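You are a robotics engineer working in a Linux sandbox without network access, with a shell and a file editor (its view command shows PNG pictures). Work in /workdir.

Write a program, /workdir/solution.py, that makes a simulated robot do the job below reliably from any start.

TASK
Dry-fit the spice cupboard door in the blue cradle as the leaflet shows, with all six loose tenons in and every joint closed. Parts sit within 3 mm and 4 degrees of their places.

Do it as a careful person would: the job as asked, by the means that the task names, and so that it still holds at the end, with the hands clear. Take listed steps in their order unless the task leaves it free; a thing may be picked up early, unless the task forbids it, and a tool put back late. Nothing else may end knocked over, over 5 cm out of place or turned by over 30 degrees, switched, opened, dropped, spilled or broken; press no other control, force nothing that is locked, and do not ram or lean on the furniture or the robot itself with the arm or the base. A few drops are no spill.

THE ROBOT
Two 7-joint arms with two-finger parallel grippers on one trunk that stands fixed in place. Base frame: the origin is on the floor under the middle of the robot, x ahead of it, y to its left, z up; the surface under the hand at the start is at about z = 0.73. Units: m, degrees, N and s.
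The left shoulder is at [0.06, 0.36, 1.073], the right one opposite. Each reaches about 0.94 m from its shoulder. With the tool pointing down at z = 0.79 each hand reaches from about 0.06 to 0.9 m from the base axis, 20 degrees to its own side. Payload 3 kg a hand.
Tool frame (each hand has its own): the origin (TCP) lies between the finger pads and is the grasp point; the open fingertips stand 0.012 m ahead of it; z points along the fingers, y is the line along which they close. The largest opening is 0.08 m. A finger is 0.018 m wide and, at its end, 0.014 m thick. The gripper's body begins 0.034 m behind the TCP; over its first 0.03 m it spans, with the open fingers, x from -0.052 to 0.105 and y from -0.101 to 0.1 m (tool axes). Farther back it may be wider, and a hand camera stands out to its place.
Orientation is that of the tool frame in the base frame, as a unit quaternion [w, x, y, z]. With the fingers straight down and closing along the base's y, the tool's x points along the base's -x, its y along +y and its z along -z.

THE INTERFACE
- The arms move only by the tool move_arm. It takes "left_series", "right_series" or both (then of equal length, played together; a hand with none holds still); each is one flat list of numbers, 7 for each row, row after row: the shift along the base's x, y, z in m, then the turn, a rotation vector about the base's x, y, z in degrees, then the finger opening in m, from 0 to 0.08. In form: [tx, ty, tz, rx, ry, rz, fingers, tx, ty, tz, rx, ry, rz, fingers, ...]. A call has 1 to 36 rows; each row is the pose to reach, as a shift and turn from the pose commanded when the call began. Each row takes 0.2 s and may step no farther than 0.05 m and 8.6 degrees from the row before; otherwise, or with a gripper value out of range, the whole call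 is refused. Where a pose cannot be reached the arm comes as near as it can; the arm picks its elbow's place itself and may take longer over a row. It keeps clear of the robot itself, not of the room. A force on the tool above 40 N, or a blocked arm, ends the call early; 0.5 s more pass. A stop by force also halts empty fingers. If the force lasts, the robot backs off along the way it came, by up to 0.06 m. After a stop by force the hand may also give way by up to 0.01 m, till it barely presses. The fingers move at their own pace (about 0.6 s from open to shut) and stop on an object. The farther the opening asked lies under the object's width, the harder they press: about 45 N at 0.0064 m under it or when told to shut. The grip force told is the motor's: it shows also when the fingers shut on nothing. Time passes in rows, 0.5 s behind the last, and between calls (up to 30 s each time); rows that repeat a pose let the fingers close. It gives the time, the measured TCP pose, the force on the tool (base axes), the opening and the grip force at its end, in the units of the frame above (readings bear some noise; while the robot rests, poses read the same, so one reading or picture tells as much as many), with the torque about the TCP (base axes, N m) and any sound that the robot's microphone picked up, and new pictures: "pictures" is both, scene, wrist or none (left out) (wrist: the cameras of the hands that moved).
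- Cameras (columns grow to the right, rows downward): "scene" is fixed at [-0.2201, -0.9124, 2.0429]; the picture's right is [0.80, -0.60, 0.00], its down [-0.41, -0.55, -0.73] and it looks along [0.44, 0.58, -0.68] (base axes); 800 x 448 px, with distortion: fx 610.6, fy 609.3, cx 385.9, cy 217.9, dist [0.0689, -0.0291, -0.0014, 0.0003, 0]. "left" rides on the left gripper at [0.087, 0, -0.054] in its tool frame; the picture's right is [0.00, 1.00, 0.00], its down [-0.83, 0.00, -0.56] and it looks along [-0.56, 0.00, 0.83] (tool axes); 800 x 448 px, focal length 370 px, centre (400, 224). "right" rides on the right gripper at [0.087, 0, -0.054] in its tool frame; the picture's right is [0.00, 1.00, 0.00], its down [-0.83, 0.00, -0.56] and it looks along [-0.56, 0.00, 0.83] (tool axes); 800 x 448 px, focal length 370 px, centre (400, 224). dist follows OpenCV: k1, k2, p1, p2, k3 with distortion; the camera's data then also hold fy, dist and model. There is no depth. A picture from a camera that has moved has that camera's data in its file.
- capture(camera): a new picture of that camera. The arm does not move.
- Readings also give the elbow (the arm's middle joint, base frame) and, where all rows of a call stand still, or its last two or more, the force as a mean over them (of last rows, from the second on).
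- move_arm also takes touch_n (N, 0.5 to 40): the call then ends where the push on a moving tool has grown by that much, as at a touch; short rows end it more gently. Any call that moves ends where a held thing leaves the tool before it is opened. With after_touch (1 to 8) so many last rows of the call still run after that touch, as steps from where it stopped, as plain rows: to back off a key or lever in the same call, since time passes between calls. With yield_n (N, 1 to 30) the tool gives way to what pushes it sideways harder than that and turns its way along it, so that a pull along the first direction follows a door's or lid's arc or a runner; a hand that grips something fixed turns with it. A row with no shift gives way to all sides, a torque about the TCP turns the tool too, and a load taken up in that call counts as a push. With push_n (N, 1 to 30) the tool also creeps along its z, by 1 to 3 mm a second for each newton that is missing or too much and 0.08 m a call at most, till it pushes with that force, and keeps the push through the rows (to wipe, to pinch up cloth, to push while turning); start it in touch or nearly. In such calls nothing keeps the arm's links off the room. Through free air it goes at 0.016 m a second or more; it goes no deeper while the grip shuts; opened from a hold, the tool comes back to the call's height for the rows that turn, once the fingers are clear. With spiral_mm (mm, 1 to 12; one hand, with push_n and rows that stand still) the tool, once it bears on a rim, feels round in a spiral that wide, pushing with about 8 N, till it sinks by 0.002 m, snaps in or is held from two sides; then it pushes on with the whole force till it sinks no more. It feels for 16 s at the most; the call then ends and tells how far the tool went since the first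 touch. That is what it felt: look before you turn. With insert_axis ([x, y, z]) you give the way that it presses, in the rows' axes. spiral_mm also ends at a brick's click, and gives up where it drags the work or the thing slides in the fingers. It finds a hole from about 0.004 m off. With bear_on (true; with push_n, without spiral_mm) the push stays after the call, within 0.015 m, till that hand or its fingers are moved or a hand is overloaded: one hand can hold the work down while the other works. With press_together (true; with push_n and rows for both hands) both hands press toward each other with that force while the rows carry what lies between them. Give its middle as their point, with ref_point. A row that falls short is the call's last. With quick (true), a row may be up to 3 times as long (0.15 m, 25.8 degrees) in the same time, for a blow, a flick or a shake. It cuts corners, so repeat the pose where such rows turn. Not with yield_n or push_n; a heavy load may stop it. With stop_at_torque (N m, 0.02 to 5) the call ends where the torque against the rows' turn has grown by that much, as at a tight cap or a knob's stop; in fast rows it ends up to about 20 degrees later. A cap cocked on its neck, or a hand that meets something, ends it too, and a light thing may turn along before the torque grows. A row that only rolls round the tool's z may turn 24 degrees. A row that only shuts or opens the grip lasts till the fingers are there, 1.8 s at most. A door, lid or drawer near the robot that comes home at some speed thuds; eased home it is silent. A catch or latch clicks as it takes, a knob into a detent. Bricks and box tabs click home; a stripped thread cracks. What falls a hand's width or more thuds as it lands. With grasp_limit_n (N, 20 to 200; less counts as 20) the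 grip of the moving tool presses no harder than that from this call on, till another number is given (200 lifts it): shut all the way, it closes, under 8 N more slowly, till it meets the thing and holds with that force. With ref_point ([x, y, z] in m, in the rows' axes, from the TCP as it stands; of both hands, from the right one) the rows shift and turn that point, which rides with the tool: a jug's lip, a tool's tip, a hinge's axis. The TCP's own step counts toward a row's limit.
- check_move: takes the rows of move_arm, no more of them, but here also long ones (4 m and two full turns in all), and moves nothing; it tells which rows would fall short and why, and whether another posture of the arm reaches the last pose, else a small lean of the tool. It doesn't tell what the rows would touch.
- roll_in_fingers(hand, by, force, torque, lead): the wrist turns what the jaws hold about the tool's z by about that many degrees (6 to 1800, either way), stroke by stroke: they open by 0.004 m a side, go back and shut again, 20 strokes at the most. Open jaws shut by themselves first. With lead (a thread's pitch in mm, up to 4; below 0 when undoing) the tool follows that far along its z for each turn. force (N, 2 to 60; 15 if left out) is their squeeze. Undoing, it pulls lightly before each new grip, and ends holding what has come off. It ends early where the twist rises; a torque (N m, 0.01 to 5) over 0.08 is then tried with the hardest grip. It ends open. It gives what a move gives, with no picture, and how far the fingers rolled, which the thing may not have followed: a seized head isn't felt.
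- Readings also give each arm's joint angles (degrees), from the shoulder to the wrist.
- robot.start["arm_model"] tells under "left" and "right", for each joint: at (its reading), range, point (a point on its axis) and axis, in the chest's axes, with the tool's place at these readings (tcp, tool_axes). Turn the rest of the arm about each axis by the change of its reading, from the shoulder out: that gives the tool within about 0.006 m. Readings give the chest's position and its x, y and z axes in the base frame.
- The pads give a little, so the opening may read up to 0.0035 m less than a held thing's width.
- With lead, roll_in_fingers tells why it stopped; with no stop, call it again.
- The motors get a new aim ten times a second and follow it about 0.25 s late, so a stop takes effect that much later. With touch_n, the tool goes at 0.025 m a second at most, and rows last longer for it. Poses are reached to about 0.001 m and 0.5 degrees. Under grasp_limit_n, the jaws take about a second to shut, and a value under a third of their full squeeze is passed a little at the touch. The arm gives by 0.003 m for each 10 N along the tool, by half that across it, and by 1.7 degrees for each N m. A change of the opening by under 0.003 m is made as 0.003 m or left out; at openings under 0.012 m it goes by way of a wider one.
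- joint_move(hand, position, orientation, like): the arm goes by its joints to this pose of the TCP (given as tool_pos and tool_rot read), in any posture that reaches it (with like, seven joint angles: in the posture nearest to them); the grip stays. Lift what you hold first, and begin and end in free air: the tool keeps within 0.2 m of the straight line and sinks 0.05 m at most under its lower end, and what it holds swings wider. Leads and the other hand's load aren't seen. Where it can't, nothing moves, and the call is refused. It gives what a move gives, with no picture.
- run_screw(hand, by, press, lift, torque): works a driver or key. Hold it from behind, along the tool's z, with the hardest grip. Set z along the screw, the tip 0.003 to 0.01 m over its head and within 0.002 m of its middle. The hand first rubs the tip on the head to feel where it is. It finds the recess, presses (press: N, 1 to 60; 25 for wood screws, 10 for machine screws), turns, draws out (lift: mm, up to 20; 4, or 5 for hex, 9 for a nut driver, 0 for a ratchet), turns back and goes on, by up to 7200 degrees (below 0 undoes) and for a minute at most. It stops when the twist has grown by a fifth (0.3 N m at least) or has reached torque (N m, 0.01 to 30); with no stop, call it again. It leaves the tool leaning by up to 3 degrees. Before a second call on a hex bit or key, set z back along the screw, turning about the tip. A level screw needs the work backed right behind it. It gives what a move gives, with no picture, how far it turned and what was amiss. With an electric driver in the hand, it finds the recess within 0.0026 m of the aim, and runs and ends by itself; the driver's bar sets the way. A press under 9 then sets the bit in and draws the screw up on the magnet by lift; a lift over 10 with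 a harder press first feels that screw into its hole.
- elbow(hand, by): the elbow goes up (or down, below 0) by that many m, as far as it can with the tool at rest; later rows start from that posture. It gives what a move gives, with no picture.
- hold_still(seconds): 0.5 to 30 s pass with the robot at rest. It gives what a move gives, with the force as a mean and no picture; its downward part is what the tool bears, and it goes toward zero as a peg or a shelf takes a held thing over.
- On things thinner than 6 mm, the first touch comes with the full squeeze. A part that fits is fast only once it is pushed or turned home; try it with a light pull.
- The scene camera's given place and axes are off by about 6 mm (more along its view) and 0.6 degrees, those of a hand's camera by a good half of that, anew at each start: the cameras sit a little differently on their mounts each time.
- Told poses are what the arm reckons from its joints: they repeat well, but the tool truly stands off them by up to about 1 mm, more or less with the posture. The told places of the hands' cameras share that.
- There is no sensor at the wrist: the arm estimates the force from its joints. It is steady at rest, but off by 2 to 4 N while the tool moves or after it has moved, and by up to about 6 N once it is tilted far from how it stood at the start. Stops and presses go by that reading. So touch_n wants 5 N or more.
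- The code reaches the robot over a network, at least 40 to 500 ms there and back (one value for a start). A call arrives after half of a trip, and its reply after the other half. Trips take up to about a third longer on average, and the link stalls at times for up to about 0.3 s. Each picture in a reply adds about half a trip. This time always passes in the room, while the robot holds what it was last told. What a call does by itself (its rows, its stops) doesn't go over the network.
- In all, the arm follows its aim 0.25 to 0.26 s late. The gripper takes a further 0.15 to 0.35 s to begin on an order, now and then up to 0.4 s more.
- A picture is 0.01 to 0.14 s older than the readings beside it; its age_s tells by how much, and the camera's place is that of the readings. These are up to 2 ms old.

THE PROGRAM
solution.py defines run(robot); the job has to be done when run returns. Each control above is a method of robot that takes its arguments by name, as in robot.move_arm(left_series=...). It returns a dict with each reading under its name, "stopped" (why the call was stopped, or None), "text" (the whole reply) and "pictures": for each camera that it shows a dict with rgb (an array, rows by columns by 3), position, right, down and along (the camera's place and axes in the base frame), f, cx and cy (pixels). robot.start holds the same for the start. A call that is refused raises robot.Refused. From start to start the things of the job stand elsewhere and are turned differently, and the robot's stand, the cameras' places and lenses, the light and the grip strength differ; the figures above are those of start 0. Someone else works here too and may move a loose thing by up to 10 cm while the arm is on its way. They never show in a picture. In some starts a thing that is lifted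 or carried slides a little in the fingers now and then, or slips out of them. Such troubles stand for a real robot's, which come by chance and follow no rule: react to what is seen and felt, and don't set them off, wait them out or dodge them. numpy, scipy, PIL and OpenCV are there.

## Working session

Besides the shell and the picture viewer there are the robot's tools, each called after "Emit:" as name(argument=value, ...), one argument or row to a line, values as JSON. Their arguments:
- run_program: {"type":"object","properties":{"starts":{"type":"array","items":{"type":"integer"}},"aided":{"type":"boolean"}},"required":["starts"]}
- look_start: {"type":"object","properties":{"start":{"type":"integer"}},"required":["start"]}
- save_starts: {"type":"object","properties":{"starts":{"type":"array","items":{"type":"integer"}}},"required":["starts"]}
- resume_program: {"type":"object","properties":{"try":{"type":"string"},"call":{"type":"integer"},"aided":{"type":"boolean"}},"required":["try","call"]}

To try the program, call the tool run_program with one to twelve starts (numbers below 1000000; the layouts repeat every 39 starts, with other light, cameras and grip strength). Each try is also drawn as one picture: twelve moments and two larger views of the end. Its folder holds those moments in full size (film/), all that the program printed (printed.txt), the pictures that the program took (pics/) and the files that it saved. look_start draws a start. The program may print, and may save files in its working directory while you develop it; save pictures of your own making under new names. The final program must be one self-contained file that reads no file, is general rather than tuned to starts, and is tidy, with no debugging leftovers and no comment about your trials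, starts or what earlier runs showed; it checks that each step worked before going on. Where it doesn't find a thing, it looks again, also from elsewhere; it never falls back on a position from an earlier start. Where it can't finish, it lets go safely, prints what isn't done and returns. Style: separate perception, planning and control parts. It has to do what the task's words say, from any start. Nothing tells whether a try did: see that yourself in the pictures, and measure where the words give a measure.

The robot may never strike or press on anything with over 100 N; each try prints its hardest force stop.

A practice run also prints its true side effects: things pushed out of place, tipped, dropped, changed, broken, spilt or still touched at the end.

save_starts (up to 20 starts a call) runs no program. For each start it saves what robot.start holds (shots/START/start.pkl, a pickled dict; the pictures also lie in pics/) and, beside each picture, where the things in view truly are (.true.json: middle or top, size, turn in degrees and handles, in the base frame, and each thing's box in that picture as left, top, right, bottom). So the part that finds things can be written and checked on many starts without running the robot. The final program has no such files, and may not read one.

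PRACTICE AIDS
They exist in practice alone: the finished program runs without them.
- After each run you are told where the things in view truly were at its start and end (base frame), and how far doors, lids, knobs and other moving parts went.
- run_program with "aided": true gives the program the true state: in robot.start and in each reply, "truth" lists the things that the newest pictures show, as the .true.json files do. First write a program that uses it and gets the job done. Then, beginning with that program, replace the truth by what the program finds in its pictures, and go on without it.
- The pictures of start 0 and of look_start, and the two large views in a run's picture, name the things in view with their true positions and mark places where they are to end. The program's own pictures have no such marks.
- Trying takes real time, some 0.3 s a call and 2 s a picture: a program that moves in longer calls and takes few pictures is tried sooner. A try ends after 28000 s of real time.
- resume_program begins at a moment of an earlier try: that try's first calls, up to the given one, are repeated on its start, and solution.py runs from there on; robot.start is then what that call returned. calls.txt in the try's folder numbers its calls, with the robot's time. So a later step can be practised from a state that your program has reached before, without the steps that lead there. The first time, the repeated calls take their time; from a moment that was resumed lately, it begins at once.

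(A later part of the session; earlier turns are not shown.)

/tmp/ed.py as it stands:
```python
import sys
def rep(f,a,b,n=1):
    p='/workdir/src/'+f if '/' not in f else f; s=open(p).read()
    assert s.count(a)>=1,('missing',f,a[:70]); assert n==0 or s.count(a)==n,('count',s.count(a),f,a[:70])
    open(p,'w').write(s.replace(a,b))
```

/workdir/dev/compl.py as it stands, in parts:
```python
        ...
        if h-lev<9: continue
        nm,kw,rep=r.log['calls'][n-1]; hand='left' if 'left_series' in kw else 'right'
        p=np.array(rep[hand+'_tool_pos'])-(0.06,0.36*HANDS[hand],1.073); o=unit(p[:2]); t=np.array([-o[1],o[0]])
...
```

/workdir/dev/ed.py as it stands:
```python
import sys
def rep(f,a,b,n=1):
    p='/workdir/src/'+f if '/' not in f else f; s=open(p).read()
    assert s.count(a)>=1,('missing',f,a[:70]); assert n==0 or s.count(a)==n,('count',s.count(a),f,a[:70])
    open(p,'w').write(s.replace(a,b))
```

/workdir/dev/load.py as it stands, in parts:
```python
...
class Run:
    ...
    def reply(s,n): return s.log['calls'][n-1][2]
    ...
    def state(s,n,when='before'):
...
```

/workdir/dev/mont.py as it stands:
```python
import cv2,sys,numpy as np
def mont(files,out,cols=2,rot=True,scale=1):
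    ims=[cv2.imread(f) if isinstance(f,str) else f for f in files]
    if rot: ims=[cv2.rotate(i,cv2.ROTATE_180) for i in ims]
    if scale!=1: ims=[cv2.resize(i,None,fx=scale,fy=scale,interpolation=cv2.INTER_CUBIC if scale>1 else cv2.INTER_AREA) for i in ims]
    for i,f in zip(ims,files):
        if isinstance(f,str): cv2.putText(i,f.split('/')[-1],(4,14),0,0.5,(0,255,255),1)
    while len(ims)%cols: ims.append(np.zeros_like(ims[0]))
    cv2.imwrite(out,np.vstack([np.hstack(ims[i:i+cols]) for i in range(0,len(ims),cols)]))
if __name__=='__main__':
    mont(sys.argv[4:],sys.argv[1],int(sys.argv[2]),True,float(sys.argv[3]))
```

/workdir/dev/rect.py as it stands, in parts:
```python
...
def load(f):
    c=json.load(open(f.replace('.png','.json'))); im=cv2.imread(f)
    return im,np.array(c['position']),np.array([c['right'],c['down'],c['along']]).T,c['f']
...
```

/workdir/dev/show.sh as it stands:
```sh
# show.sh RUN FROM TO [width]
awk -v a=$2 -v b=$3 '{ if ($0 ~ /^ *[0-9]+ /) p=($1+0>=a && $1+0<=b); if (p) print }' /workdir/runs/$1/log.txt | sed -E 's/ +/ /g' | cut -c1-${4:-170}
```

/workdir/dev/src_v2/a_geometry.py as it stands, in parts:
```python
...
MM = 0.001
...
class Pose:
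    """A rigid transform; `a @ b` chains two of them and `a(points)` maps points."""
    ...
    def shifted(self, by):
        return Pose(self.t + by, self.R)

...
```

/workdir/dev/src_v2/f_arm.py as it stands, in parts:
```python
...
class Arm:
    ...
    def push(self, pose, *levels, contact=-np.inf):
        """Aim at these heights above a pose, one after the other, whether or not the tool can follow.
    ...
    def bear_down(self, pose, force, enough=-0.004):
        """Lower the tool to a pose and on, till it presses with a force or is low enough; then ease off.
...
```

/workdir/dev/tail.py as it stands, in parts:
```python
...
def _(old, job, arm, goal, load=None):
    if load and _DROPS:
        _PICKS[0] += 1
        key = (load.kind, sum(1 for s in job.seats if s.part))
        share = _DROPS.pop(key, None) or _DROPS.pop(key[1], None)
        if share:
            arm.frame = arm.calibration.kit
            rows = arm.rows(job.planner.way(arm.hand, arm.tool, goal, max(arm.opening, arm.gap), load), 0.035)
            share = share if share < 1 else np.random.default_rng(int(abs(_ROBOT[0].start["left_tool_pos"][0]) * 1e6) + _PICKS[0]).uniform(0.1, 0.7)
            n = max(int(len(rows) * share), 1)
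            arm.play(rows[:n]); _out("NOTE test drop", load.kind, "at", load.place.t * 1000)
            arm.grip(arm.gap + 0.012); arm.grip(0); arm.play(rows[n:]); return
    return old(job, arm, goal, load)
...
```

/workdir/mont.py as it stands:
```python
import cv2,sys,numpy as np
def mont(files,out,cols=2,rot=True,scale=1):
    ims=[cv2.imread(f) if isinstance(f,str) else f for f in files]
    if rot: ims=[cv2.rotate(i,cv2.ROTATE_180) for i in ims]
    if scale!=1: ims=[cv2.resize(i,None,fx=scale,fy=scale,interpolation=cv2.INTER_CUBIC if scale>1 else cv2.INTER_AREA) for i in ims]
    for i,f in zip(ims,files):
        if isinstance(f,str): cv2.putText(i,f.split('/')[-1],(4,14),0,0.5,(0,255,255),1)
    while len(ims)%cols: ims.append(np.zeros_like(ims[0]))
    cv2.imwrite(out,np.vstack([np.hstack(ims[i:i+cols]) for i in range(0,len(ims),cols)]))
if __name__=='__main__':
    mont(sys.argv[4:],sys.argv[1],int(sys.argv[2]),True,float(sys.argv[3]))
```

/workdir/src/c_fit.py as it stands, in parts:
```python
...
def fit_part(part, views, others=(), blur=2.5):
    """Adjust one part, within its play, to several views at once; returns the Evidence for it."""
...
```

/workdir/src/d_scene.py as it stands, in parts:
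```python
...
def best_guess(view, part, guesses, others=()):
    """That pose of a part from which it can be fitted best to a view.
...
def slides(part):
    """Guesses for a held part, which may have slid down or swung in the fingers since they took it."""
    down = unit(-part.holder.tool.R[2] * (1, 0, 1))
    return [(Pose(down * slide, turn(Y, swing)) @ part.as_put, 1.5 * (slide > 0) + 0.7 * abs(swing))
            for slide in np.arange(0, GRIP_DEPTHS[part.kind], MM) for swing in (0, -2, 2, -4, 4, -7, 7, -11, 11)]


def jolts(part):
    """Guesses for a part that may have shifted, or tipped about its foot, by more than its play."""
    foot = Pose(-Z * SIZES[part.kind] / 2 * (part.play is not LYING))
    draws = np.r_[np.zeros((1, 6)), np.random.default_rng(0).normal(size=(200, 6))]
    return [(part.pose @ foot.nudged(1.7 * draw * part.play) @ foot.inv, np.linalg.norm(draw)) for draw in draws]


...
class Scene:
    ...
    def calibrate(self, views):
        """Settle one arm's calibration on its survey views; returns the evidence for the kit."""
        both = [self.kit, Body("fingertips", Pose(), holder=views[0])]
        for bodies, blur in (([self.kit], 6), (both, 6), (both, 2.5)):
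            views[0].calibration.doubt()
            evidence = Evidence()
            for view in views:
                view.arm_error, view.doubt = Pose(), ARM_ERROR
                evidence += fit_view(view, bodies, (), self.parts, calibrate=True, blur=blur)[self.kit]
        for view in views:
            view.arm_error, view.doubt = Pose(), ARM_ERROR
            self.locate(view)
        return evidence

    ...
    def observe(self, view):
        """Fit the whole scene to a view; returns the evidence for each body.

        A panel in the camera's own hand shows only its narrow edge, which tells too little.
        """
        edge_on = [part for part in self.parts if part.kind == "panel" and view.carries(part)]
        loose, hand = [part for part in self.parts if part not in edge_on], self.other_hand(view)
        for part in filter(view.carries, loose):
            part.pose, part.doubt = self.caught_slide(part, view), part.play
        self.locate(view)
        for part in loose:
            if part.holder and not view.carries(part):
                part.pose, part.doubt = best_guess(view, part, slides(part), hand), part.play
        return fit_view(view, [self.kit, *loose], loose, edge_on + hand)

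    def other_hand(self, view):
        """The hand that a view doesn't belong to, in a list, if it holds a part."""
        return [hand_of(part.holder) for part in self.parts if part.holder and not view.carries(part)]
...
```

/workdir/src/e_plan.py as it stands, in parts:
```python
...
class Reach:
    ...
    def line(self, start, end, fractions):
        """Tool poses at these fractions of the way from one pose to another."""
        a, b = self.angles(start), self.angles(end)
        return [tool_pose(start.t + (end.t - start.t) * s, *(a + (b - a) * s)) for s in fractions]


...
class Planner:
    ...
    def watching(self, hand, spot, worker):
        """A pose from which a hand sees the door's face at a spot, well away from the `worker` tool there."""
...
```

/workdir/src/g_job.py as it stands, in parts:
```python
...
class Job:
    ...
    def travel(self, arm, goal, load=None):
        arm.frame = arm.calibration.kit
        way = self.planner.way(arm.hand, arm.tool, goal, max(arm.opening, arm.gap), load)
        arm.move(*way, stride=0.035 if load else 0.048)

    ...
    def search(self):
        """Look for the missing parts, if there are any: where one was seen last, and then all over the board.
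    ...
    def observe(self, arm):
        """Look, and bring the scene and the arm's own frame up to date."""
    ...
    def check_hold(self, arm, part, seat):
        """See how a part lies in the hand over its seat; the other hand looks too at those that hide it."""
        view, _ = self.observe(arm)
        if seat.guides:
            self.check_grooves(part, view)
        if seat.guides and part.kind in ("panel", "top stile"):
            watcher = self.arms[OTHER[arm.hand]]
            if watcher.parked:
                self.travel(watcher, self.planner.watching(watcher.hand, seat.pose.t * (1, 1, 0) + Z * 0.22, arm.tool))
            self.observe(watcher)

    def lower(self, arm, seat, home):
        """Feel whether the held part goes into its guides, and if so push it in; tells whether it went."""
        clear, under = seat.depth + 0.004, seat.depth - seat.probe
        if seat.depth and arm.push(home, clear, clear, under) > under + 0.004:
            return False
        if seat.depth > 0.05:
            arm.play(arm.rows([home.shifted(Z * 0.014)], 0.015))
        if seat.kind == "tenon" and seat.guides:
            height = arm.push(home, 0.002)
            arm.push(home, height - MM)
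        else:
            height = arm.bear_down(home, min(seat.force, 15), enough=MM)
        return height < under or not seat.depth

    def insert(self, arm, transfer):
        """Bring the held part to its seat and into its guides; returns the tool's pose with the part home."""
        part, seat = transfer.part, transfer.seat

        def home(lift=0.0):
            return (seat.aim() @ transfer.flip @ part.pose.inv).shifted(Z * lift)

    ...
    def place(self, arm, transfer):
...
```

View /workdir/v/a.png

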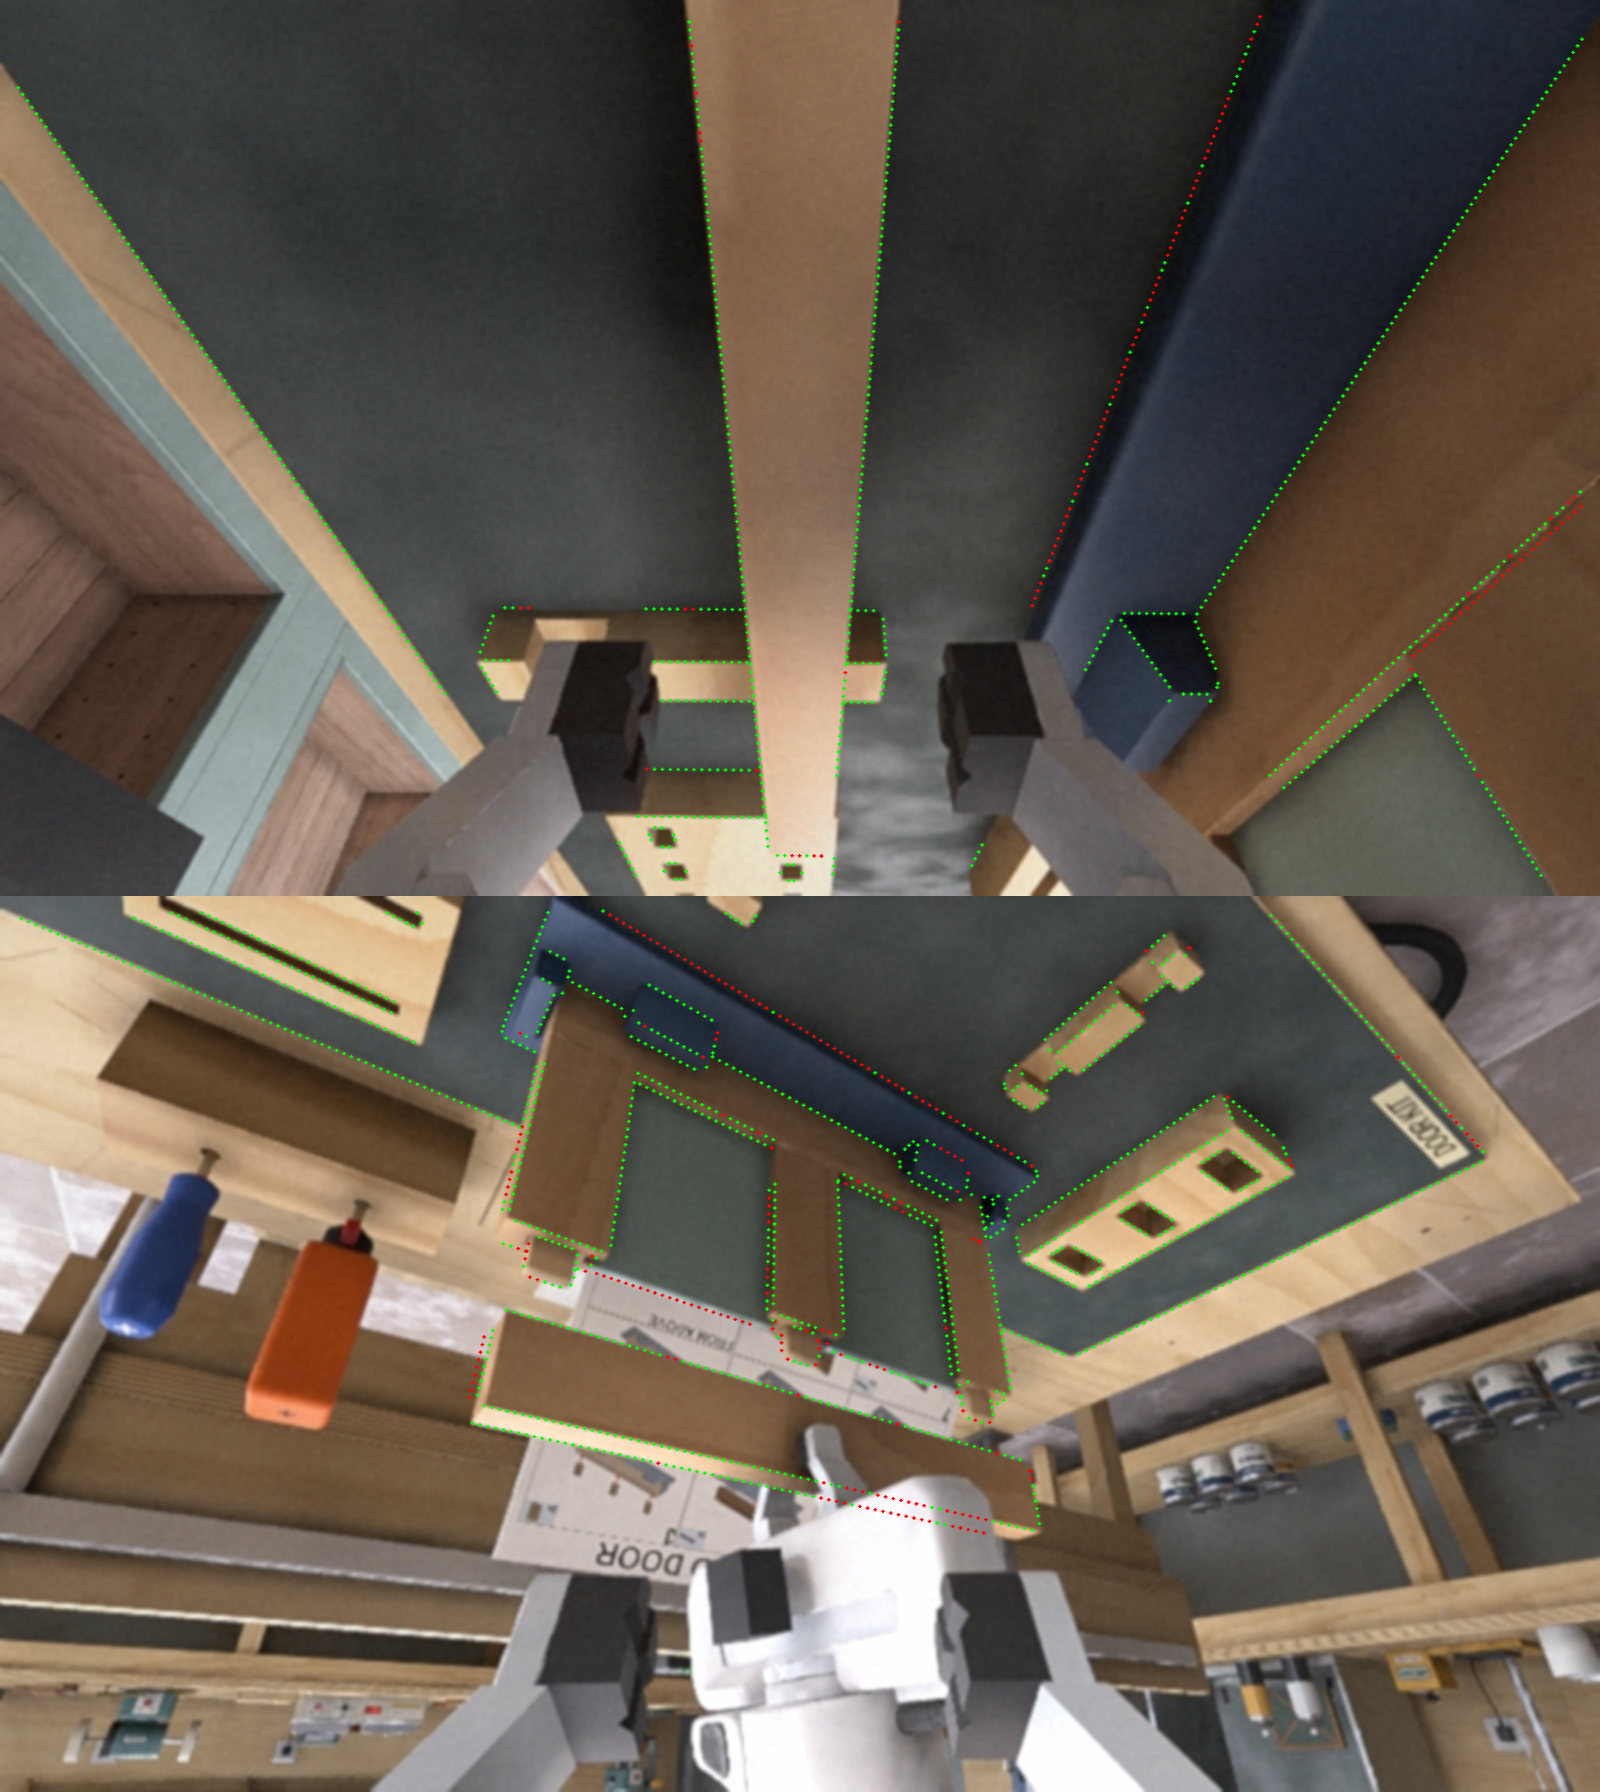

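```bash
cd /workdir; bash dev/show.sh 019_start173 361 520 150 | grep -vE "HELD|look|low:" | head -90; bash dev/show.sh 019_start173 255 343 150 | grep -E "PRESSED|panel|===" | cut -c1-130
```

```text
361 push 26.0 -> 25.8 off [-0.1 -0.2] F[0.8, 1.2, -1.0] at [0.5 0.5]
364 push 8.0 -> 9.9 off [1.1 0.2] F[0.4, 2.4, 4.8] at [-0.4 0.6]
365 push -3.0 -> 9.5 off [1.4 0.5] F[-1.2, 3.8, 21.1] at [-0.4 0.6]
366 push 9.0 -> 9.7 off [0.3 0.3] F[2.3, 1.6, 1.9] at [-0.4 0.6]
367 push 26.0 -> 25.2 off [-0.5 -0.3] F[1.3, 1.5, -1.3] at [-0.4 0.6]
370 push 8.0 -> 9.9 off [1. 0.1] F[-0.3, 2.9, 4.1] at [ 0.6 -0. ]
371 push -3.0 -> 9.7 off [0.4 0.6] F[-0.6, 3.2, 20.7] at [ 0.6 -0. ]
372 push 9.2 -> 9.9 off [-0.7 0.2] F[0.5, 0.8, 2.3] at [ 0.6 -0. ]
373 push 26.0 -> 26.3 off [-0.4 -0.2] F[0.5, 0.3, -1.5] at [ 0.6 -0. ]
376 push 8.0 -> 12.2 off [-0.2 -0.3] F[0.3, -1.6, 8.1] at [-0.1 1.4]
377 push 26.0 -> 25.5 off [-0.4 0.1] F[0.9, 0.3, -0.4] at [-0.1 1.4]
380 push 8.0 -> 9.7 off [0.1 0.4] F[0.5, 1.6, 4.5] at [-1.6 -1. ]
381 push -3.0 -> 9.4 off [0.6 0.8] F[0.7, 4.0, 22.4] at [-1.6 -1. ]
382 push 8.9 -> 9.7 off [0.1 0.1] F[1.5, 1.5, 2.8] at [-1.6 -1. ]
383 push 26.0 -> 25.5 off [-0.5 -0.6] F[0.4, 0.3, -1.8] at [-1.6 -1. ]
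386 push 8.0 -> 17.0 off [ 1.4 -0.4] F[-0.7, 1.0, 15.3] at [1.2 0.5]
387 push 26.0 -> 25.4 off [-0.7 0.2] F[1.0, 0.4, -1.8] at [1.2 0.5]
390 push 8.0 -> 11.9 off [ 0.1 -0.8] F[0.5, -1.8, 6.6] at [-1.2 0.7]
391 push -3.0 -> 11.6 off [ 1. -0.9] F[0.5, -0.5, 24.0] at [-1.2 0.7]
392 push 11.1 -> 11.9 off [-0. -0.3] F[1.3, -2.9, 1.8] at [-1.2 0.7]
393 push 26.0 -> 25.7 off [0.5 0.2] F[-0.3, 0.6, -1.3] at [-1.2 0.7]
396 push 8.0 -> 10.1 off [0.2 1.1] F[1.7, 2.0, 3.8] at [-0.2 -1.8]
397 push -3.0 -> 9.5 off [1.2 1.5] F[0.3, 5.5, 21.6] at [-0.2 -1.8]
398 push 9.0 -> 9.9 off [-0.2 0.6] F[1.7, 1.1, 3.8] at [-0.2 -1.8]
399 push 26.0 -> 25.1 off [-0.2 0.5] F[1.2, -1.1, -2.0] at [-0.2 -1.8]
402 push 8.0 -> 16.8 off [ 1.1 -0.3] F[-0.1, -0.2, 15.3] at [0.7 1.4]
403 push 26.0 -> 25.7 off [0.1 0.2] F[0.7, 0.4, -1.2] at [0.7 1.4]
406 push 8.0 -> 11.4 off [ 0.6 -0.4] F[0.2, 0.9, 7.9] at [-1.6 -0.3]
407 push -3.0 -> 11.1 off [ 0.8 -0.5] F[0.5, 1.5, 24.9] at [-1.6 -0.3]
408 push 10.6 -> 10.9 off [-0.3 0.3] F[0.8, -1.5, 2.6] at [-1.6 -0.3]
409 push 26.0 -> 26.3 off [0.4 1.2] F[0.1, 0.9, -1.5] at [-1.6 -0.3]
409 MISHAP the top stile doesn't go into its place
409 NOTE recover top stile held [('l', array([ -1., 1., 241.]), 20.1), ('r', array([-240., -169., 401.]), 39.9)] clock 827.5
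410 grip 0 gap 20.1 force 43.9
411 grip 52 gap 51.9 force 0.1
417 push 7.5 -> 7.1 off [-0.4 0.6] F[1.4, 0.6, -0.3] at [-120.1 -0.8]
418 push -3.0 -> -0.3 off [-0.1 0.5] F[-0.1, 1.5, 6.2] at [-120.1 -0.8]
419 push -0.8 -> -0.3 off [-0.3 0.4] F[-0.5, 0.7, 1.3] at [-120.1 -0.8]
420 grip 32 gap 32.1 force 0.2
 top stile 216/1.00 at[-120.2 0. 26.8] moved[ 0. 0.2 0.3 -0. -0. -0.2] err[0.8 0. 0.8] yaw-0 tilt0
434 search 6 views 9s [('top stile', [-121.0, -0.0, 27.0], 90, 0, ' err[-0.6 -0.1 0.9] yaw-0 tilt0')] missing []
434 === top stile at [-120.6 -0.1 26.9] -> top stile [ 0. 0. 204.5] by left tool [-90.2 10. -0. ] grasp [0. 0. 9.9] open 42/20/20 cost 1.0 clock 881.2
 top stile 216/1.00 at[-120.1 -0.1 26.9] moved[-0. -0.5 0. 0. -0. -0. ] err[ 0.9 -0.1 0.9] yaw-0 tilt0
 top stile 216/1.00 at[-120.4 -0.1 26.7] moved[ 0. 0.2 -0.3 -0. 0. -0. ] err[ 0.6 -0.1 0.7] yaw-0 tilt0
441 grip 0 gap 20.1 force 44.6
450 push 8.0 -> 10.9 off [ 0.2 -0.8] F[2.2, -0.8, 5.3] at [ 0.2 -0.4]
451 push -3.0 -> 9.2 off [ 0.6 -2.1] F[0.0, -1.4, 20.9] at [ 0.2 -0.4]
452 push 8.7 -> 9.3 off [-0.6 -1.1] F[1.6, -1.4, 2.0] at [ 0.2 -0.4]
453 push 26.0 -> 25.9 off [-0.3 0.8] F[0.9, 1.0, -0.4] at [ 0.2 -0.4]
456 push 8.0 -> 7.4 off [ 0.2 -0.2] F[1.5, 0.4, -0.2] at [-0.5 -0.4]
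457 push -3.0 -> -0.4 off [-0.6 0.2] F[2.2, 0.0, 5.2] at [-0.5 -0.4]
458 push -0.9 -> -0.4 off [-0.4 0.2] F[2.0, 0.4, 1.8] at [-0.5 -0.4]
459 grip 32 gap 32.1 force 0.2
461 grip 0 gap 0.0 force 33.7
462 push -3.0 -> 1.2 off [0.5 0.4] F[-0.3, 1.7, 9.2] at [-0.3 7. ]
463 push -9.0 -> 1.2 off [-0. 0.4] F[0.4, 2.2, 17.7] at [-0.3 7. ]
464 push -12.4 -> 0.9 off [-1. 0.5] F[1.1, 2.6, 22.4] at [-0.3 7. ]
465 push -14.3 -> 0.9 off [-1.3 0.4] F[1.3, 3.0, 25.8] at [-0.3 7. ]
466 push -15.3 -> 0.9 off [-1.3 0.4] F[1.2, 3.3, 27.5] at [-0.3 7. ]
467 push 0.4 -> 1.3 off [-0.1 0.3] F[0.3, 1.2, 3.8] at [-0.3 7. ]
468 PRESSED top stile proud 0.9
 top stile 195/1.00 at[ -0.7 -0.1 205.3] moved[ 0. 0.4 0.8 -0.1 -0.1 0. ] err[ 0.3 -0.1 1.3] yaw-0 tilt0
 end rail 73/0.51 at[ -1.2 140.8 119.8] moved[-0.4 -0.3 -0. -0.5 0. -1.5] err[-1.2 -0.2 0.8] yaw-2 tilt0
475 grip 0 gap 0.0 force 34.2
476 push -3.0 -> -0.4 off [-0.1 0.1] F[0.5, 1.5, 6.1] at [ -0.7 141. ]
477 push -11.0 -> -0.5 off [-0.6 -0. ] F[-0.8, 1.5, 19.6] at [ -0.7 141. ]
478 push -15.0 -> -0.5 off [-0.6 0.1] F[-0.9, 1.2, 25.4] at [ -0.7 141. ]
479 push -17.2 -> -0.3 off [-1. 0.4] F[-1.0, -0.3, 27.9] at [ -0.7 141. ]
480 push -18.6 -> -0.3 off [-1.4 0.3] F[-0.1, 0.7, 29.8] at [ -0.7 141. ]
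481 push -0.8 -> -0.2 off [-0.5 0.2] F[0.8, -0.1, 2.0] at [ -0.7 141. ]
482 PRESSED top stile proud -0.3
 end rail 60/0.77 at[ -1. -141.3 119.3] moved[ 0.2 -0.1 -0. 0.1 0. 0.2] err[0. 0.7 0.3] yaw-1 tilt0
486 grip 0 gap 0.0 force 33.7
487 push -3.0 -> -0.2 off [-0.4 0.1] F[1.0, 1.2, 5.3] at [ -1.2 -141. ]
488 push -10.9 -> -0.3 off [-1.4 -0.3] F[2.2, 0.6, 15.1] at [ -1.2 -141. ]
489 push -15.9 -> -0.4 off [-1.7 -0.3] F[2.1, 1.6, 23.0] at [ -1.2 -141. ]
490 push -18.5 -> -0.4 off [-1.9 0.1] F[2.0, 0.5, 26.8] at [ -1.2 -141. ]
491 push -19.9 -> -0.4 off [-2.3 0.2] F[2.1, 0.6, 27.9] at [ -1.2 -141. ]
492 push -21.0 -> -0.4 off [-2.3 0.2] F[1.5, 0.1, 30.8] at [ -1.2 -141. ]
493 push -0.9 -> -0.1 off [-0.4 0.1] F[0.9, -0.2, 1.6] at [ -1.2 -141. ]
494 PRESSED top stile proud -0.4
 bottom stile 217/0.82 at[-0.4 0.6 34.6] moved[ 0.2 0.1 -0. -0.1 -0. -0. ] err[0.6 0.6 0.6] yaw-0 tilt0
 twin rail 51/1.00 at[ -0.5 0.3 120. ] moved[-0.1 -0. -0. 0. 0.1 0. ] err[-0.5 0.3 1. ] yaw+0 tilt0
498 grip 0 gap 0.0 force 34.5
499 push -3.0 -> -0.6 off [-1. -0.4] F[0.8, 0.1, 5.7] at [-1.2 0. ]
500 push -11.1 -> -0.6 off [-1.1 -0.4] F[0.4, 1.1, 17.6] at [-1.2 0. ]
501 push -15.6 -> -0.6 off [-1.3 -0.4] F[0.0, 0.4, 25.7] at [-1.2 0. ]
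502 push -17.6 -> -0.6 off [-1.6 -0.1] F[0.5, 1.4, 29.0] at [-1.2 0. ]
503 push -18.6 -> -0.6 off [-1.1 -0.1] F[-0.2, 0.8, 30.2] at [-1.2 0. ]
504 push -1.1 -> -0.5 off [-0.2 0.1] F[1.8, -1.0, 3.5] at [-1.2 0. ]
258 PRESSED right panel proud 1.4
 panel 38/0.97 at[ 0.2 -67.8 118.1] moved[ 2.3 0.2 0.1 -0.1 -0. -0.1] err[0.2 1.2 0.1] yaw+0 tilt0
262 === tenon at [-125.1 -244.8 24. ] -> upper left tenon [ 0. 141. 181.] by left tool [-89.7 0.1 -0.2] grasp [ 0. 0. 15.7] open 3
 low: panel(-1,69) 24/0.12
 low: panel(-1,69) 36/0.06
286 PRESSED upper left tenon proud 0.3
 low: panel(-1,69) 53/0.02
289 === tenon at [-125.2 -291.9 24.1] -> upper middle tenon [ 0. 0. 181.] by left tool [-89.3 0.3 0.1] grasp [ 0. 0. 15.7] open 30
 low: panel(-1,69) 64/0.14
 low: panel(-1,69) 104/0.27
312 PRESSED upper middle tenon proud 0.6
 low: panel(-1,69) 39/0.13
315 === tenon at [-125.1 -339.4 24.1] -> upper right tenon [ 0. -141. 181.] by left tool [-89.3 -9.8 -0.1] grasp [ 0. 0. 17.1] ope
339 PRESSED upper right tenon proud -0.2
343 === top stile at [-120. 0.2 27. ] -> top stile [ 0. 0. 204.5] by left tool [-90. -0. -0.1] grasp [0. 0. 8.5] open 42/20/20 cos
```

```bash
cd /workdir; export OMP_NUM_THREADS=1 OPENBLAS_NUM_THREADS=1; bash dev/show.sh 019_start197 213 230 150; grep -c . runs/019_start198/log.txt; n=$(grep MISHAP runs/019_start198/log.txt | head -1 | awk '{print $1}'); bash dev/show.sh 019_start198 $((n-6)) $((n+1)) 190; cat > dev/t1.py <<'E'
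exec(open('/workdir/dev/load.py').read())
r=Run('019_start197')
s=r.log['searches'][-1]['calls']
cv2.imwrite('v/a.png',np.vstack([np.hstack([cv2.imread(r.files[n]) for n in s[i:i+2]]) for i in (0,3)]))
E
python3 dev/t1.py
```

```text
213 search 6 views 5s [('twin rail', [-77.0, 91.0, 21.0], -177, 90, ' err[0.2 0. 0.5] yaw-0 tilt90')] missing []
213 NOTE planning 19s 
213 === top stile at [-120.2 0. 27. ] -> the front notch [-190. 0. 26.5] by left tool [-90.1 -0.1 -0. ] grasp [0. 0. 8.5] open 42/20/20 cost 1.5 clock
216 look l tcp[-120.7 -0.8 80.4] arm[-0.9 -0.5 0.3] kit 241/0.68
 top stile 216/1.00 at[-120.6 0. 27.1] moved[-0. 0.5 0.1 -0. -0. 0.3] err[-0.6 0. 1.1] yaw+0 tilt0
218 look l tcp[-120.5 0.6 35.8] arm[-0.5 -0.1 0.2] kit 99/0.75
 top stile 218/1.00 at[-120.3 0. 27.1] moved[ 0. -0.3 -0. 0. -0. -0.1] err[-0.3 0. 1.1] yaw+0 tilt0
220 grip 0 gap 20.1 force 35.1
223 look l tcp[-190.3 -0.3 74. ] arm[ 0.1 -0.6 -0.4] kit 252/0.93
 HELD top stile 218/1.00 at[-190.3 -0.1 64.9] moved[ 0. -0.1 -0.6 0. -0.3 0. ] err[-0.3 -0.1 -0.1] yaw+0 tilt0
225 look l tcp[-189.9 -0.4 54.7] arm[ 0.1 -0.5 -0.1] kit 227/0.93
 HELD top stile 218/1.00 at[-189.8 -0.2 45.8] moved[ 0. -0.1 -0.3 0. -0.1 0. ] err[-0.8 -0.2 0.8] yaw-0 tilt0
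226 !! stopped in row 5 (left hand): the force on the tool passed its limit at 40 N (the readings are from after the stop); the commanded pose is now 
226 MISHAP the left arm was stopped: stopped in row 5 (left hand): the force on the tool passed its limit at 40 N (the readings are from after the sto
226 NOTE recover top stile held [('l', array([-190., -1., 49.]), 20.1)] clock 502.2
227 !! None None ['stops so far: 1, the hardest at 40 N']
227 grip 0 gap 20.1 force 35.4
228 !! stopped in row 6 (left hand): the held thing left the tool; the commanded pose is now the measured one None ['stops so far: 1, the hardest at 4
228 MISHAP the left arm was stopped: stopped in row 6 (left hand): the held thing left the tool; the commanded pose is now the measured one
228 NOTE recover top stile held [('l', array([-164., -1., 104.]), 0.0)] clock 504.6
229 !! None None ['stops so far: 1, the hardest at 40 N']
229 grip 0 gap 0.0 force 26.7
230 !! None None ['stops so far: 1, the hardest at 40 N']
230 grip 12 gap 12.1 force 0.2
368
337 grip 0 gap 20.0 force 35.8
340 look l tcp[ 0.7 0.4 258.9] arm[ 0.9 0.5 -1.6] kit 393/0.96
 HELD top stile 216/1.00 at[ 0.8 1.1 250. ] moved[ 0. -0.1 -0.3 0. -0.1 0. ] err[-0.2 -0.9 2. ] yaw-0 tilt0
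342 MISHAP the right hand doesn't get to its place
342 NOTE recover top stile held [('l', array([ 1., 0., 259.]), 20.0), ('r', array([-245., -209., 403.]), 40.0)] clock 711.1
343 grip 0 gap 20.0 force 36.5
```

View /workdir/v/a.png

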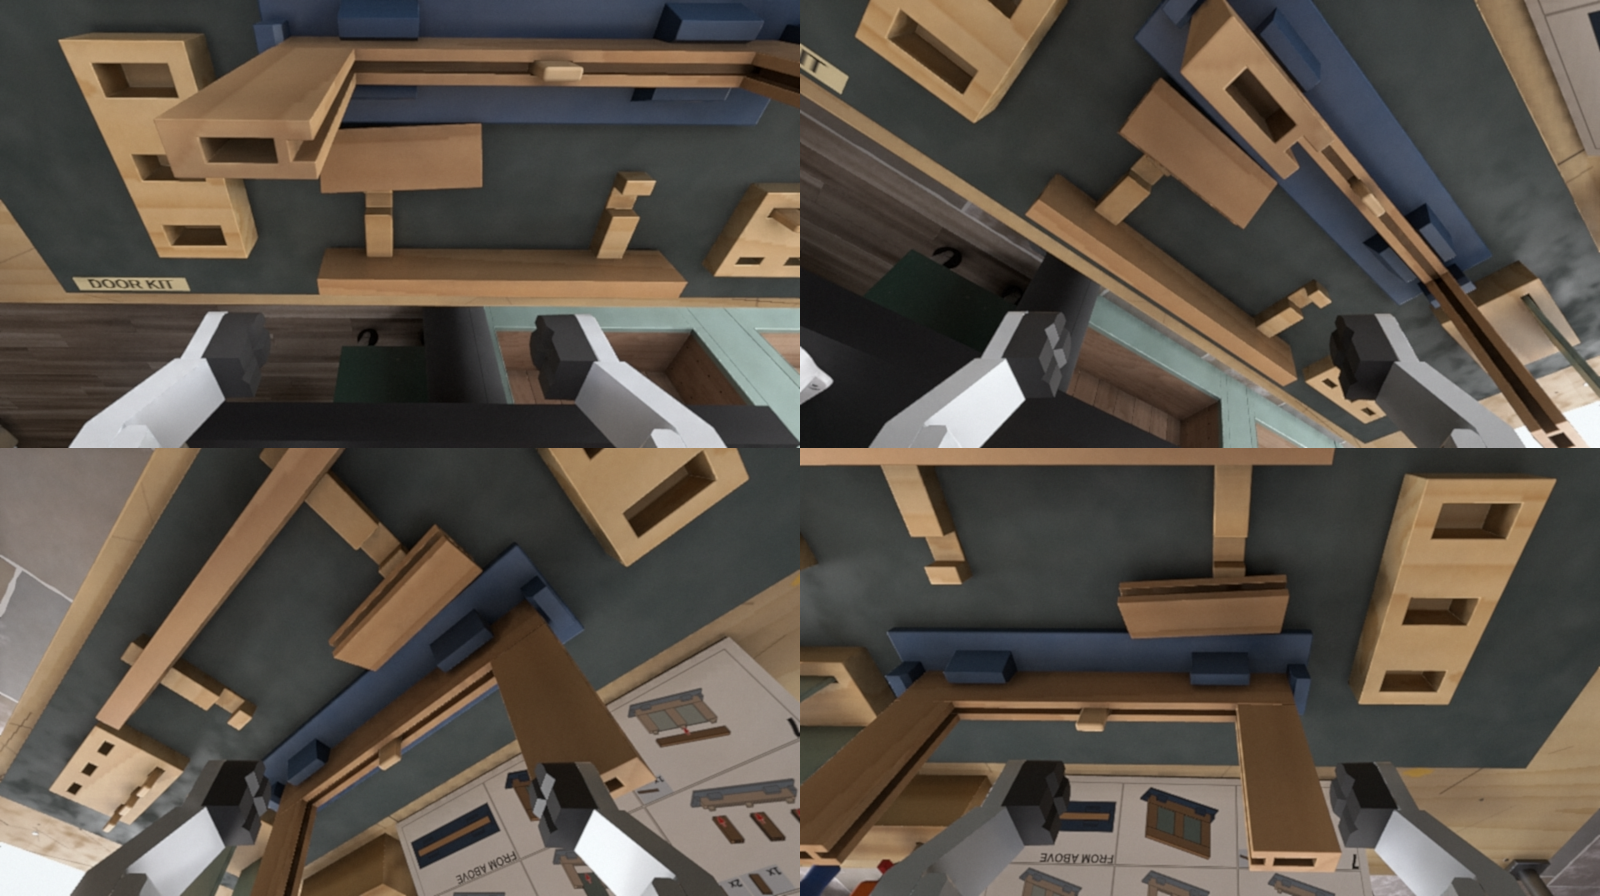

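```bash
cd /workdir; export OMP_NUM_THREADS=1 OPENBLAS_NUM_THREADS=1; python3 - <<'E'
import re,glob,numpy as np
for f in sorted(glob.glob('runs/01[1-9]*/log.txt')):
    L=open(f).read().split('\n'); last=''
    for i,l in enumerate(L):
        if '===' in l: last=re.sub(' +',' ',l.split(' by ')[0].split('===')[1])
        if '!!' in l and 'left the tool' in l and not any('test drop' in x for x in L[max(i-6,0):i]):
            row=re.search(r'row (\d+)',l).group(1)
            at=[re.search(r'array\(\[([^]]*)\]',x).group(1) for x in L[i:i+4] if 'recover' in x and 'array' in x]
            land=[re.sub(r" err.*",'',x.split('s [',1)[1]) for x in L[i:i+30] if ' search ' in x and "[(" in x][:1]
            print(f[5:17],re.sub(r'\.\d*','',last),'row',row,re.sub(' +','',at[0]) if at else '',re.sub(r'\.0','',land[0]) if land else '')
E
cat > dev/t1.py <<'E'
exec(open('/workdir/dev/load.py').read())
r=Run('019_start197')
n,kw,rep=r.log['calls'][225]; print(np.array(kw['left_series']).reshape(-1,7)[:,:3]*1000, rep['left_contact_force'],rep['left_torque'],rep['left_joint angles'],rep['left_tool_pos'],r.reply(225)['left_tool_pos'],r.reply(225)['left_contact_force'])
E
python3 dev/t1.py
```

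```text
012_start39/  bottom stile at [-190 -0] -> bottom stile [0 0] row 3  ('bottom stile', [-190, 1, 27], 90, 0)] missing [] leaflet [179. 128.  -9.] 2.5
012_start97/  tenon at [-125 -292] -> lower right tenon [ 0 -141] row 11  
013_start104  end rail at [-108 338] -> left rail [ 0 141] row 5  ('end rail', [-108, 337, 63], -46, 0)] missing [] leaflet [161. 154.  -9.] 2
013_start104  twin rail at [-205 285] -> middle rail [0 0] row 12  
014_start110  tenon at [-180 -339] -> lower right tenon [ 0 -141] row 1  
014_start112  top stile at [-120 -0] -> top stile [0 0] row 5  ('top stile', [-120, -1, 27], 90, 0)] missing [] leaflet [189. 114.  -9.] 0
014_start112  top stile at [-120 -1] -> top stile [0 0] row 6  
014_start116  tenon at [-180 -339] -> lower right tenon [ 0 -141] row 10  
014_start118  twin rail at [ 78 132] -> a free spot [-80 360] row 5  ('twin rail', [79, 133, 62], 98, 0)] missing [] leaflet [165. 226.  -9.] -0.5
014_start118  tenon at [-180 -245] -> lower left tenon [ 0 141] row 12  
014_start118  tenon at [-180 -339] -> lower right tenon [ 0 -141] row 13  
016_start120  tenon at [-180 -292 24 ] -> lower right tenon [ 0 -141 56] row 13 -3.,-144.,132. ('tenon', [-27, -169, 31], -118, 25, '
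017_start121  tenon at [-180 -245 24] -> lower left tenon [ 0 141 56] row 5 -180.,-244.,75. ('tenon', [-180, -244, 24], 88, 0, '
017_start121  tenon at [-124 -339 23] -> upper middle tenon [ 0 0 181] row 5 -125.,-340.,76. ('tenon', [-125, -338, 24], 89, 0, '
017_start123  end rail at [-222 41 62] -> left rail [ 0 141 119] row 7 -223.,43.,272. ('end rail', [-264, -37, 5], 165, 84, '
017_start123  panel at [ -11 -290 73 ] -> left panel [ 0 70 118 ] row 5 -17.,-289.,166. ('panel', [-15, -289, 74], 90, 4, '
018_start173  tenon at [-180 -339 24 ] -> lower right tenon [ 0 -141 56] row 12 -37.,-180.,131. ('tenon', [-75, -194, 11], 180, 90, '
018_start179  tenon at [-180 -339 24] -> lower right tenon [ 0 -141 56] row 4 -180.,-337.,126. ('tenon', [-181, -339, 24], 93, 5, '
018_start179  end rail at [-226 271 62] -> right rail [ 0 -141 119] row 5 -226.,271.,148. ('end rail', [-225, 272, 63], -14, 0, '
018_start187  tenon at [-180 -292 24 ] -> lower middle tenon [ 0 0 56] row 11 -84.,-137.,132. ('tenon', [-90, -185, 5], 90, 88, '
018_start187  tenon at [-176 -181 5] -> a free spot [-180 -420 4] row 17 -180.,-426.,49. ('tenon', [-180, -418, 5], -91, 89, '
018_start187  end rail at [-165 356 63] -> right rail [ 0 -141 119] row 4 -166.,356.,236. ('end rail', [-165, 356, 63], 126, 0, '
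018_start187  panel at [ 46 -290 73 ] -> right panel [ 0 -70 118 ] row 5 43.,-290.,164. ('panel', [47, -290, 74], 90, 3, '
018_start190  top stile at [-120 -0 27 ] -> top stile [ 0 0 204] row 8 -119.,-2.,268. ('top stile', [-120, -2, 27], 90, 0, '
019_start190  end rail at [-104 199 62] -> a free spot [-220 270 62] row 11 -135.,217.,268. ('end rail', [-122, 210, 63], 12, 0, '
019_start197  tenon at [-180 -245 24] -> lower left tenon [ 0 141 56] row 7 -167.,-218.,163. ('tenon', [-180, -244, 23], 89, 7, '
019_start197  twin rail at [ 60 325 63] -> middle rail [ 0 0 119] row 16 33.,176.,271. ('twin rail', [-51, 206, 24], 28, 90, '
019_start197  twin rail at [-51 205 24] -> the other hand [-150 -59 170 ] row 12 -6.,-4.,228. ('twin rail', [-77, 91, 21], -177, 90, '
019_start197  top stile at [-120 0 27 ] -> the front notch [-190 0 26] row 6 -164.,-1.,104. ('top stile', [-190, -1, 27], 90, 0, '
019_start203  end rail at [ 99 105 63 ] -> left rail [ 0 141 119] row 16 29.,131.,227. ('end rail', [107, 171, 11], -36, 90, '
[[ -0.04  -0.02  -1.07]
 [ -0.04  -0.02  -1.07]
 [ -0.04  -0.02  -4.57]
 [ -0.04  -0.02  -8.07]
 [ -0.04  -0.02 -11.57]] [-0.9, -0.2, 2.5] [0.52, -0.07, 0.11] [27.1, 31.5, 4.3, 121.6, -4.3, 26.7, -55.4] [0.5465, 0.0589, 0.7883] [0.5462, 0.0599, 0.7939] [0.3, 0.0, 1.3]
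```

```bash
cd /workdir; export OMP_NUM_THREADS=1 OPENBLAS_NUM_THREADS=1; cat dev/plantest.py | cut -c1-200 | head -30; (timeout 560 python3 dev/falltest.py rail 40 > v/fr.txt 2>&1 & timeout 560 python3 dev/falltest.py tenon 40 > v/ft.txt 2>&1; wait); cat v/fr.txt v/ft.txt
```

```text
exec(open('/workdir/dev/load.py').read())
def layout(s):
    org,T=truth_of(s); st=start_of(s); sc=Scene(); sc.missing=[]
    for t in T:
        p=upright(*(np.array(t.get('centre',[0,0,0]))-org),t.get('yaw',0))
        if 'rail' in t['name']: sc.parts.append(Body(KIND[t['name']],p,STANDING))
        if t['name']=='grooved stile' and t['tilt']<90: [b for b in sc.parts if b.kind=='bottom stile'][0].pose=p
    L=pickle.load(open('/workdir/dev/leaflets.pkl','rb'))[s]
    if 0<L[0][1]: sc.leaflet.pose=Pose(*L)@LEAFLET_LEAN
    cal={h:Calibration(Pose()) for h in HANDS}
    for c in cal.values(): c.kit=Pose(org)
    return org,sc,Planner(sc,{h:Reach(st,h) for h in HANDS},cal)
def simulate(org,sc,pl):
    loose=list(sc.parts); out=[]; ok=True; extra=0
    for step in leaflet_steps():
        for n in range(10):
            seats=[x for x in step if x.part is None]
            if not seats: break
            t=pl.next_move(seats,loose)
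            if t is None: out.append('FAIL '+seats[0].name); return False,out,extra
            g=t.grasp.pose; e=Rotation.from_matrix(g.R@DOWN).as_euler('ZYX',degrees=True)
            tag=t.hand[0].upper()+('e' if t.grasp.width>0.03 else '')+('%+d'%round(e[1]) if abs(e[1])>1 else '')+('@%d'%round(g.t[0]*1000) if abs(g.t[0])>0.001 else '')+('~' if abs(t.grasp.approach.t[
            if t.seat in step: t.seat.part=t.part; loose.remove(t.part)
            else: tag='[%s %s>(%d,%d)]'%(tag,t.part.kind[:3],*(t.seat.pose.t[:2]*1000)); extra+=1
            t.part.pose=t.seat.pose; out.append(tag)
        else: out.append('LOOP'); return False,out,extra
        out.append('|')
    return True,out,extra
if __name__=='__main__':
  for s in map(int,sys.argv[1:]) if len(sys.argv)>1 else range(39):
1 18 [0.73 0.01] face 0 [-89. -40.  24.] 100 D [17.32 10.    0.  ] 9s
13 34 [ 0.79 -0.04] face 0 [-89.  61.  24.] -97 D [20.  0.  0.] 9s
17 28 [0.58 0.11] face 1 [38. -8. 22.] 2 D [34.64 20.    0.  ] 12s
23 1 [0.73 0.06] face 1 [54. 10. 22.] 175 - (0, 0) 26s
37 6 [0.68 0.06] face 1 [ -57. -106.   22.] 7 - (0, 0) 18s
rail RDRRRRRRRRRRRDRRRDRRRRR-RRARRRRRRARRR-RR
25 19 [0.64 0.01] face 1 [-37.  46.  16.] -76 - (0, 0) 29s
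29 36 [0.58 0.11] face 1 [ -96. -172.    4.] 137 D [20.  0.  0.] 12s
33 34 [ 0.79 -0.04] face 1 [-162. -155.    4.] -164 D [-20.   0.   0.] 12s
tenon RLLARRRRRLRRRRARLLARRARLL-LAADARRDRARRLR
```

```bash
cd /workdir; export OMP_NUM_THREADS=1 OPENBLAS_NUM_THREADS=1; cat > dev/t2.py <<'E'
exec(open('/workdir/dev/ed.py').read())
rep('g_job.py','''            if watcher.parked:
                self.travel(watcher, self.planner.watching(watcher.hand, seat.pose.t * (1, 1, 0) + Z * 0.22, arm.tool))
''','''            if watcher.parked:
                with suppress(OutOfReach):
                    self.travel(watcher, self.planner.watching(watcher.hand, seat.pose.t * (1, 1, 0) + Z * 0.22, arm.tool))
''')
rep('g_job.py','''        """Feel whether the held part goes into its guides, and if so push it in; tells whether it went."""
        clear, under = seat.depth + 0.004, seat.depth - seat.probe
        if seat.depth and arm.push(home, clear, clear, under) > under + 0.004:
            return False
''','''        """Feel whether the held part goes into its guides, and if so push it in; tells whether it went.

        A top stile that sticks halfway is rocked along its length, which draws the tenons into line.
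        """
        clear, under = seat.depth + 0.004, seat.depth - seat.probe
        if seat.depth and arm.push(home, clear, clear, under) > seat.depth - 0.0025:
            return False
''')
rep('g_job.py','''            height = arm.bear_down(home, min(seat.force, 15), enough=MM)
        return''','''            height = arm.bear_down(home, min(seat.force, 15), enough=MM)
        if seat is self.seats[-1] and under < height < seat.depth - 0.004:
            for sway in (3, -3, 2, -2, 1):
                height = arm.push(home.shifted(Y * sway * MM), height - 0.005, contact=height)
            height = arm.bear_down(home, 20, enough=MM)
        return''')
rep('d_scene.py','''                part.pose, part.doubt = best_guess(view, part, slides(part), hand), part.play
        return fit_view''','''                part.pose, part.doubt = best_guess(view, part, slides(part), hand), part.play
                if "stile" in part.kind:
                    fit_part(part, [view], hand)
                    part.pose = best_guess(view, part, lengthwise(part), hand)
        return fit_view''')
rep('d_scene.py','''def jolts(part):''','''def lengthwise(part):
    """Guesses for a stile, whose place along its length shows only at its ends."""
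    return [(part.pose @ Pose(X * shift * MM), abs(shift) / 5) for shift in sorted(range(-45, 46), key=abs)]


def jolts(part):''')
E
python3 dev/t2.py; cat > dev/t1.py <<'E'
exec(open('/workdir/dev/load.py').read())
import glob
for d in sorted(glob.glob('runs/01[6-9]*')):
    name=d[5:]; R=Run(name); out=[]
    L=[n for n,l in R.looks.items() if any(b[0]=='top stile' and b[3] and b[3][0]!=l['hand'] for b in l['before'])]
    for n in L[:4]:
        v,sc,f=R.state(n,'before'); v.arm_error=Pose(*R.looks[n]['arm_error']); p=[p for p in sc.parts if p.holder][0]; p.holder.gap=0.02
        sc.observe(v); T=[t for t in R.reply(n).get('truth',[]) if t['name']=='grooved stile']
        out.append(min(((p.place.t+R.origin-t['centre'])*1000 for t in T),key=np.linalg.norm)[1])
    print(name[-3:],np.round(out,1),end='; ')
E
python3 dev/t1.py
```

```text
119 [-0.6  0.  -0.3  0. ]; 120 []; 121 []; 123 []; 124 []; 157 [-1.  -0.7 -0.3]; 160 [0.3 0.6]; 161 [2.4 2.3]; 163 [-0.4 -0.3]; 173 [-0.3 -0.2]; 179 [-0.1  0.2]; 185 [ 0.7 -0.4  0.6]; 187 [-0.2  0.1]; 190 [-0.   3.3  3.7  3.8]; 194 [0.6 0.2 0.7]; 173 [-0.3  0.2  0.5  0.2]; 190 [2.3 2.6]; 195 [-0.5  0.5  0.2]; 197 []; 198 [-0.7 -0.2]; 201 [-0.2 -0.3]; 203 [ 0.3 -0.1]; 204 [0.  0.4 0.1]; 205 [-0.1 -0.3  0.2 -0.2]; 206 [-0.2  2.3]; 207 [-0.5  0.4 -0.5  0.3]; 208 [-0.1 -0.6]; 
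```

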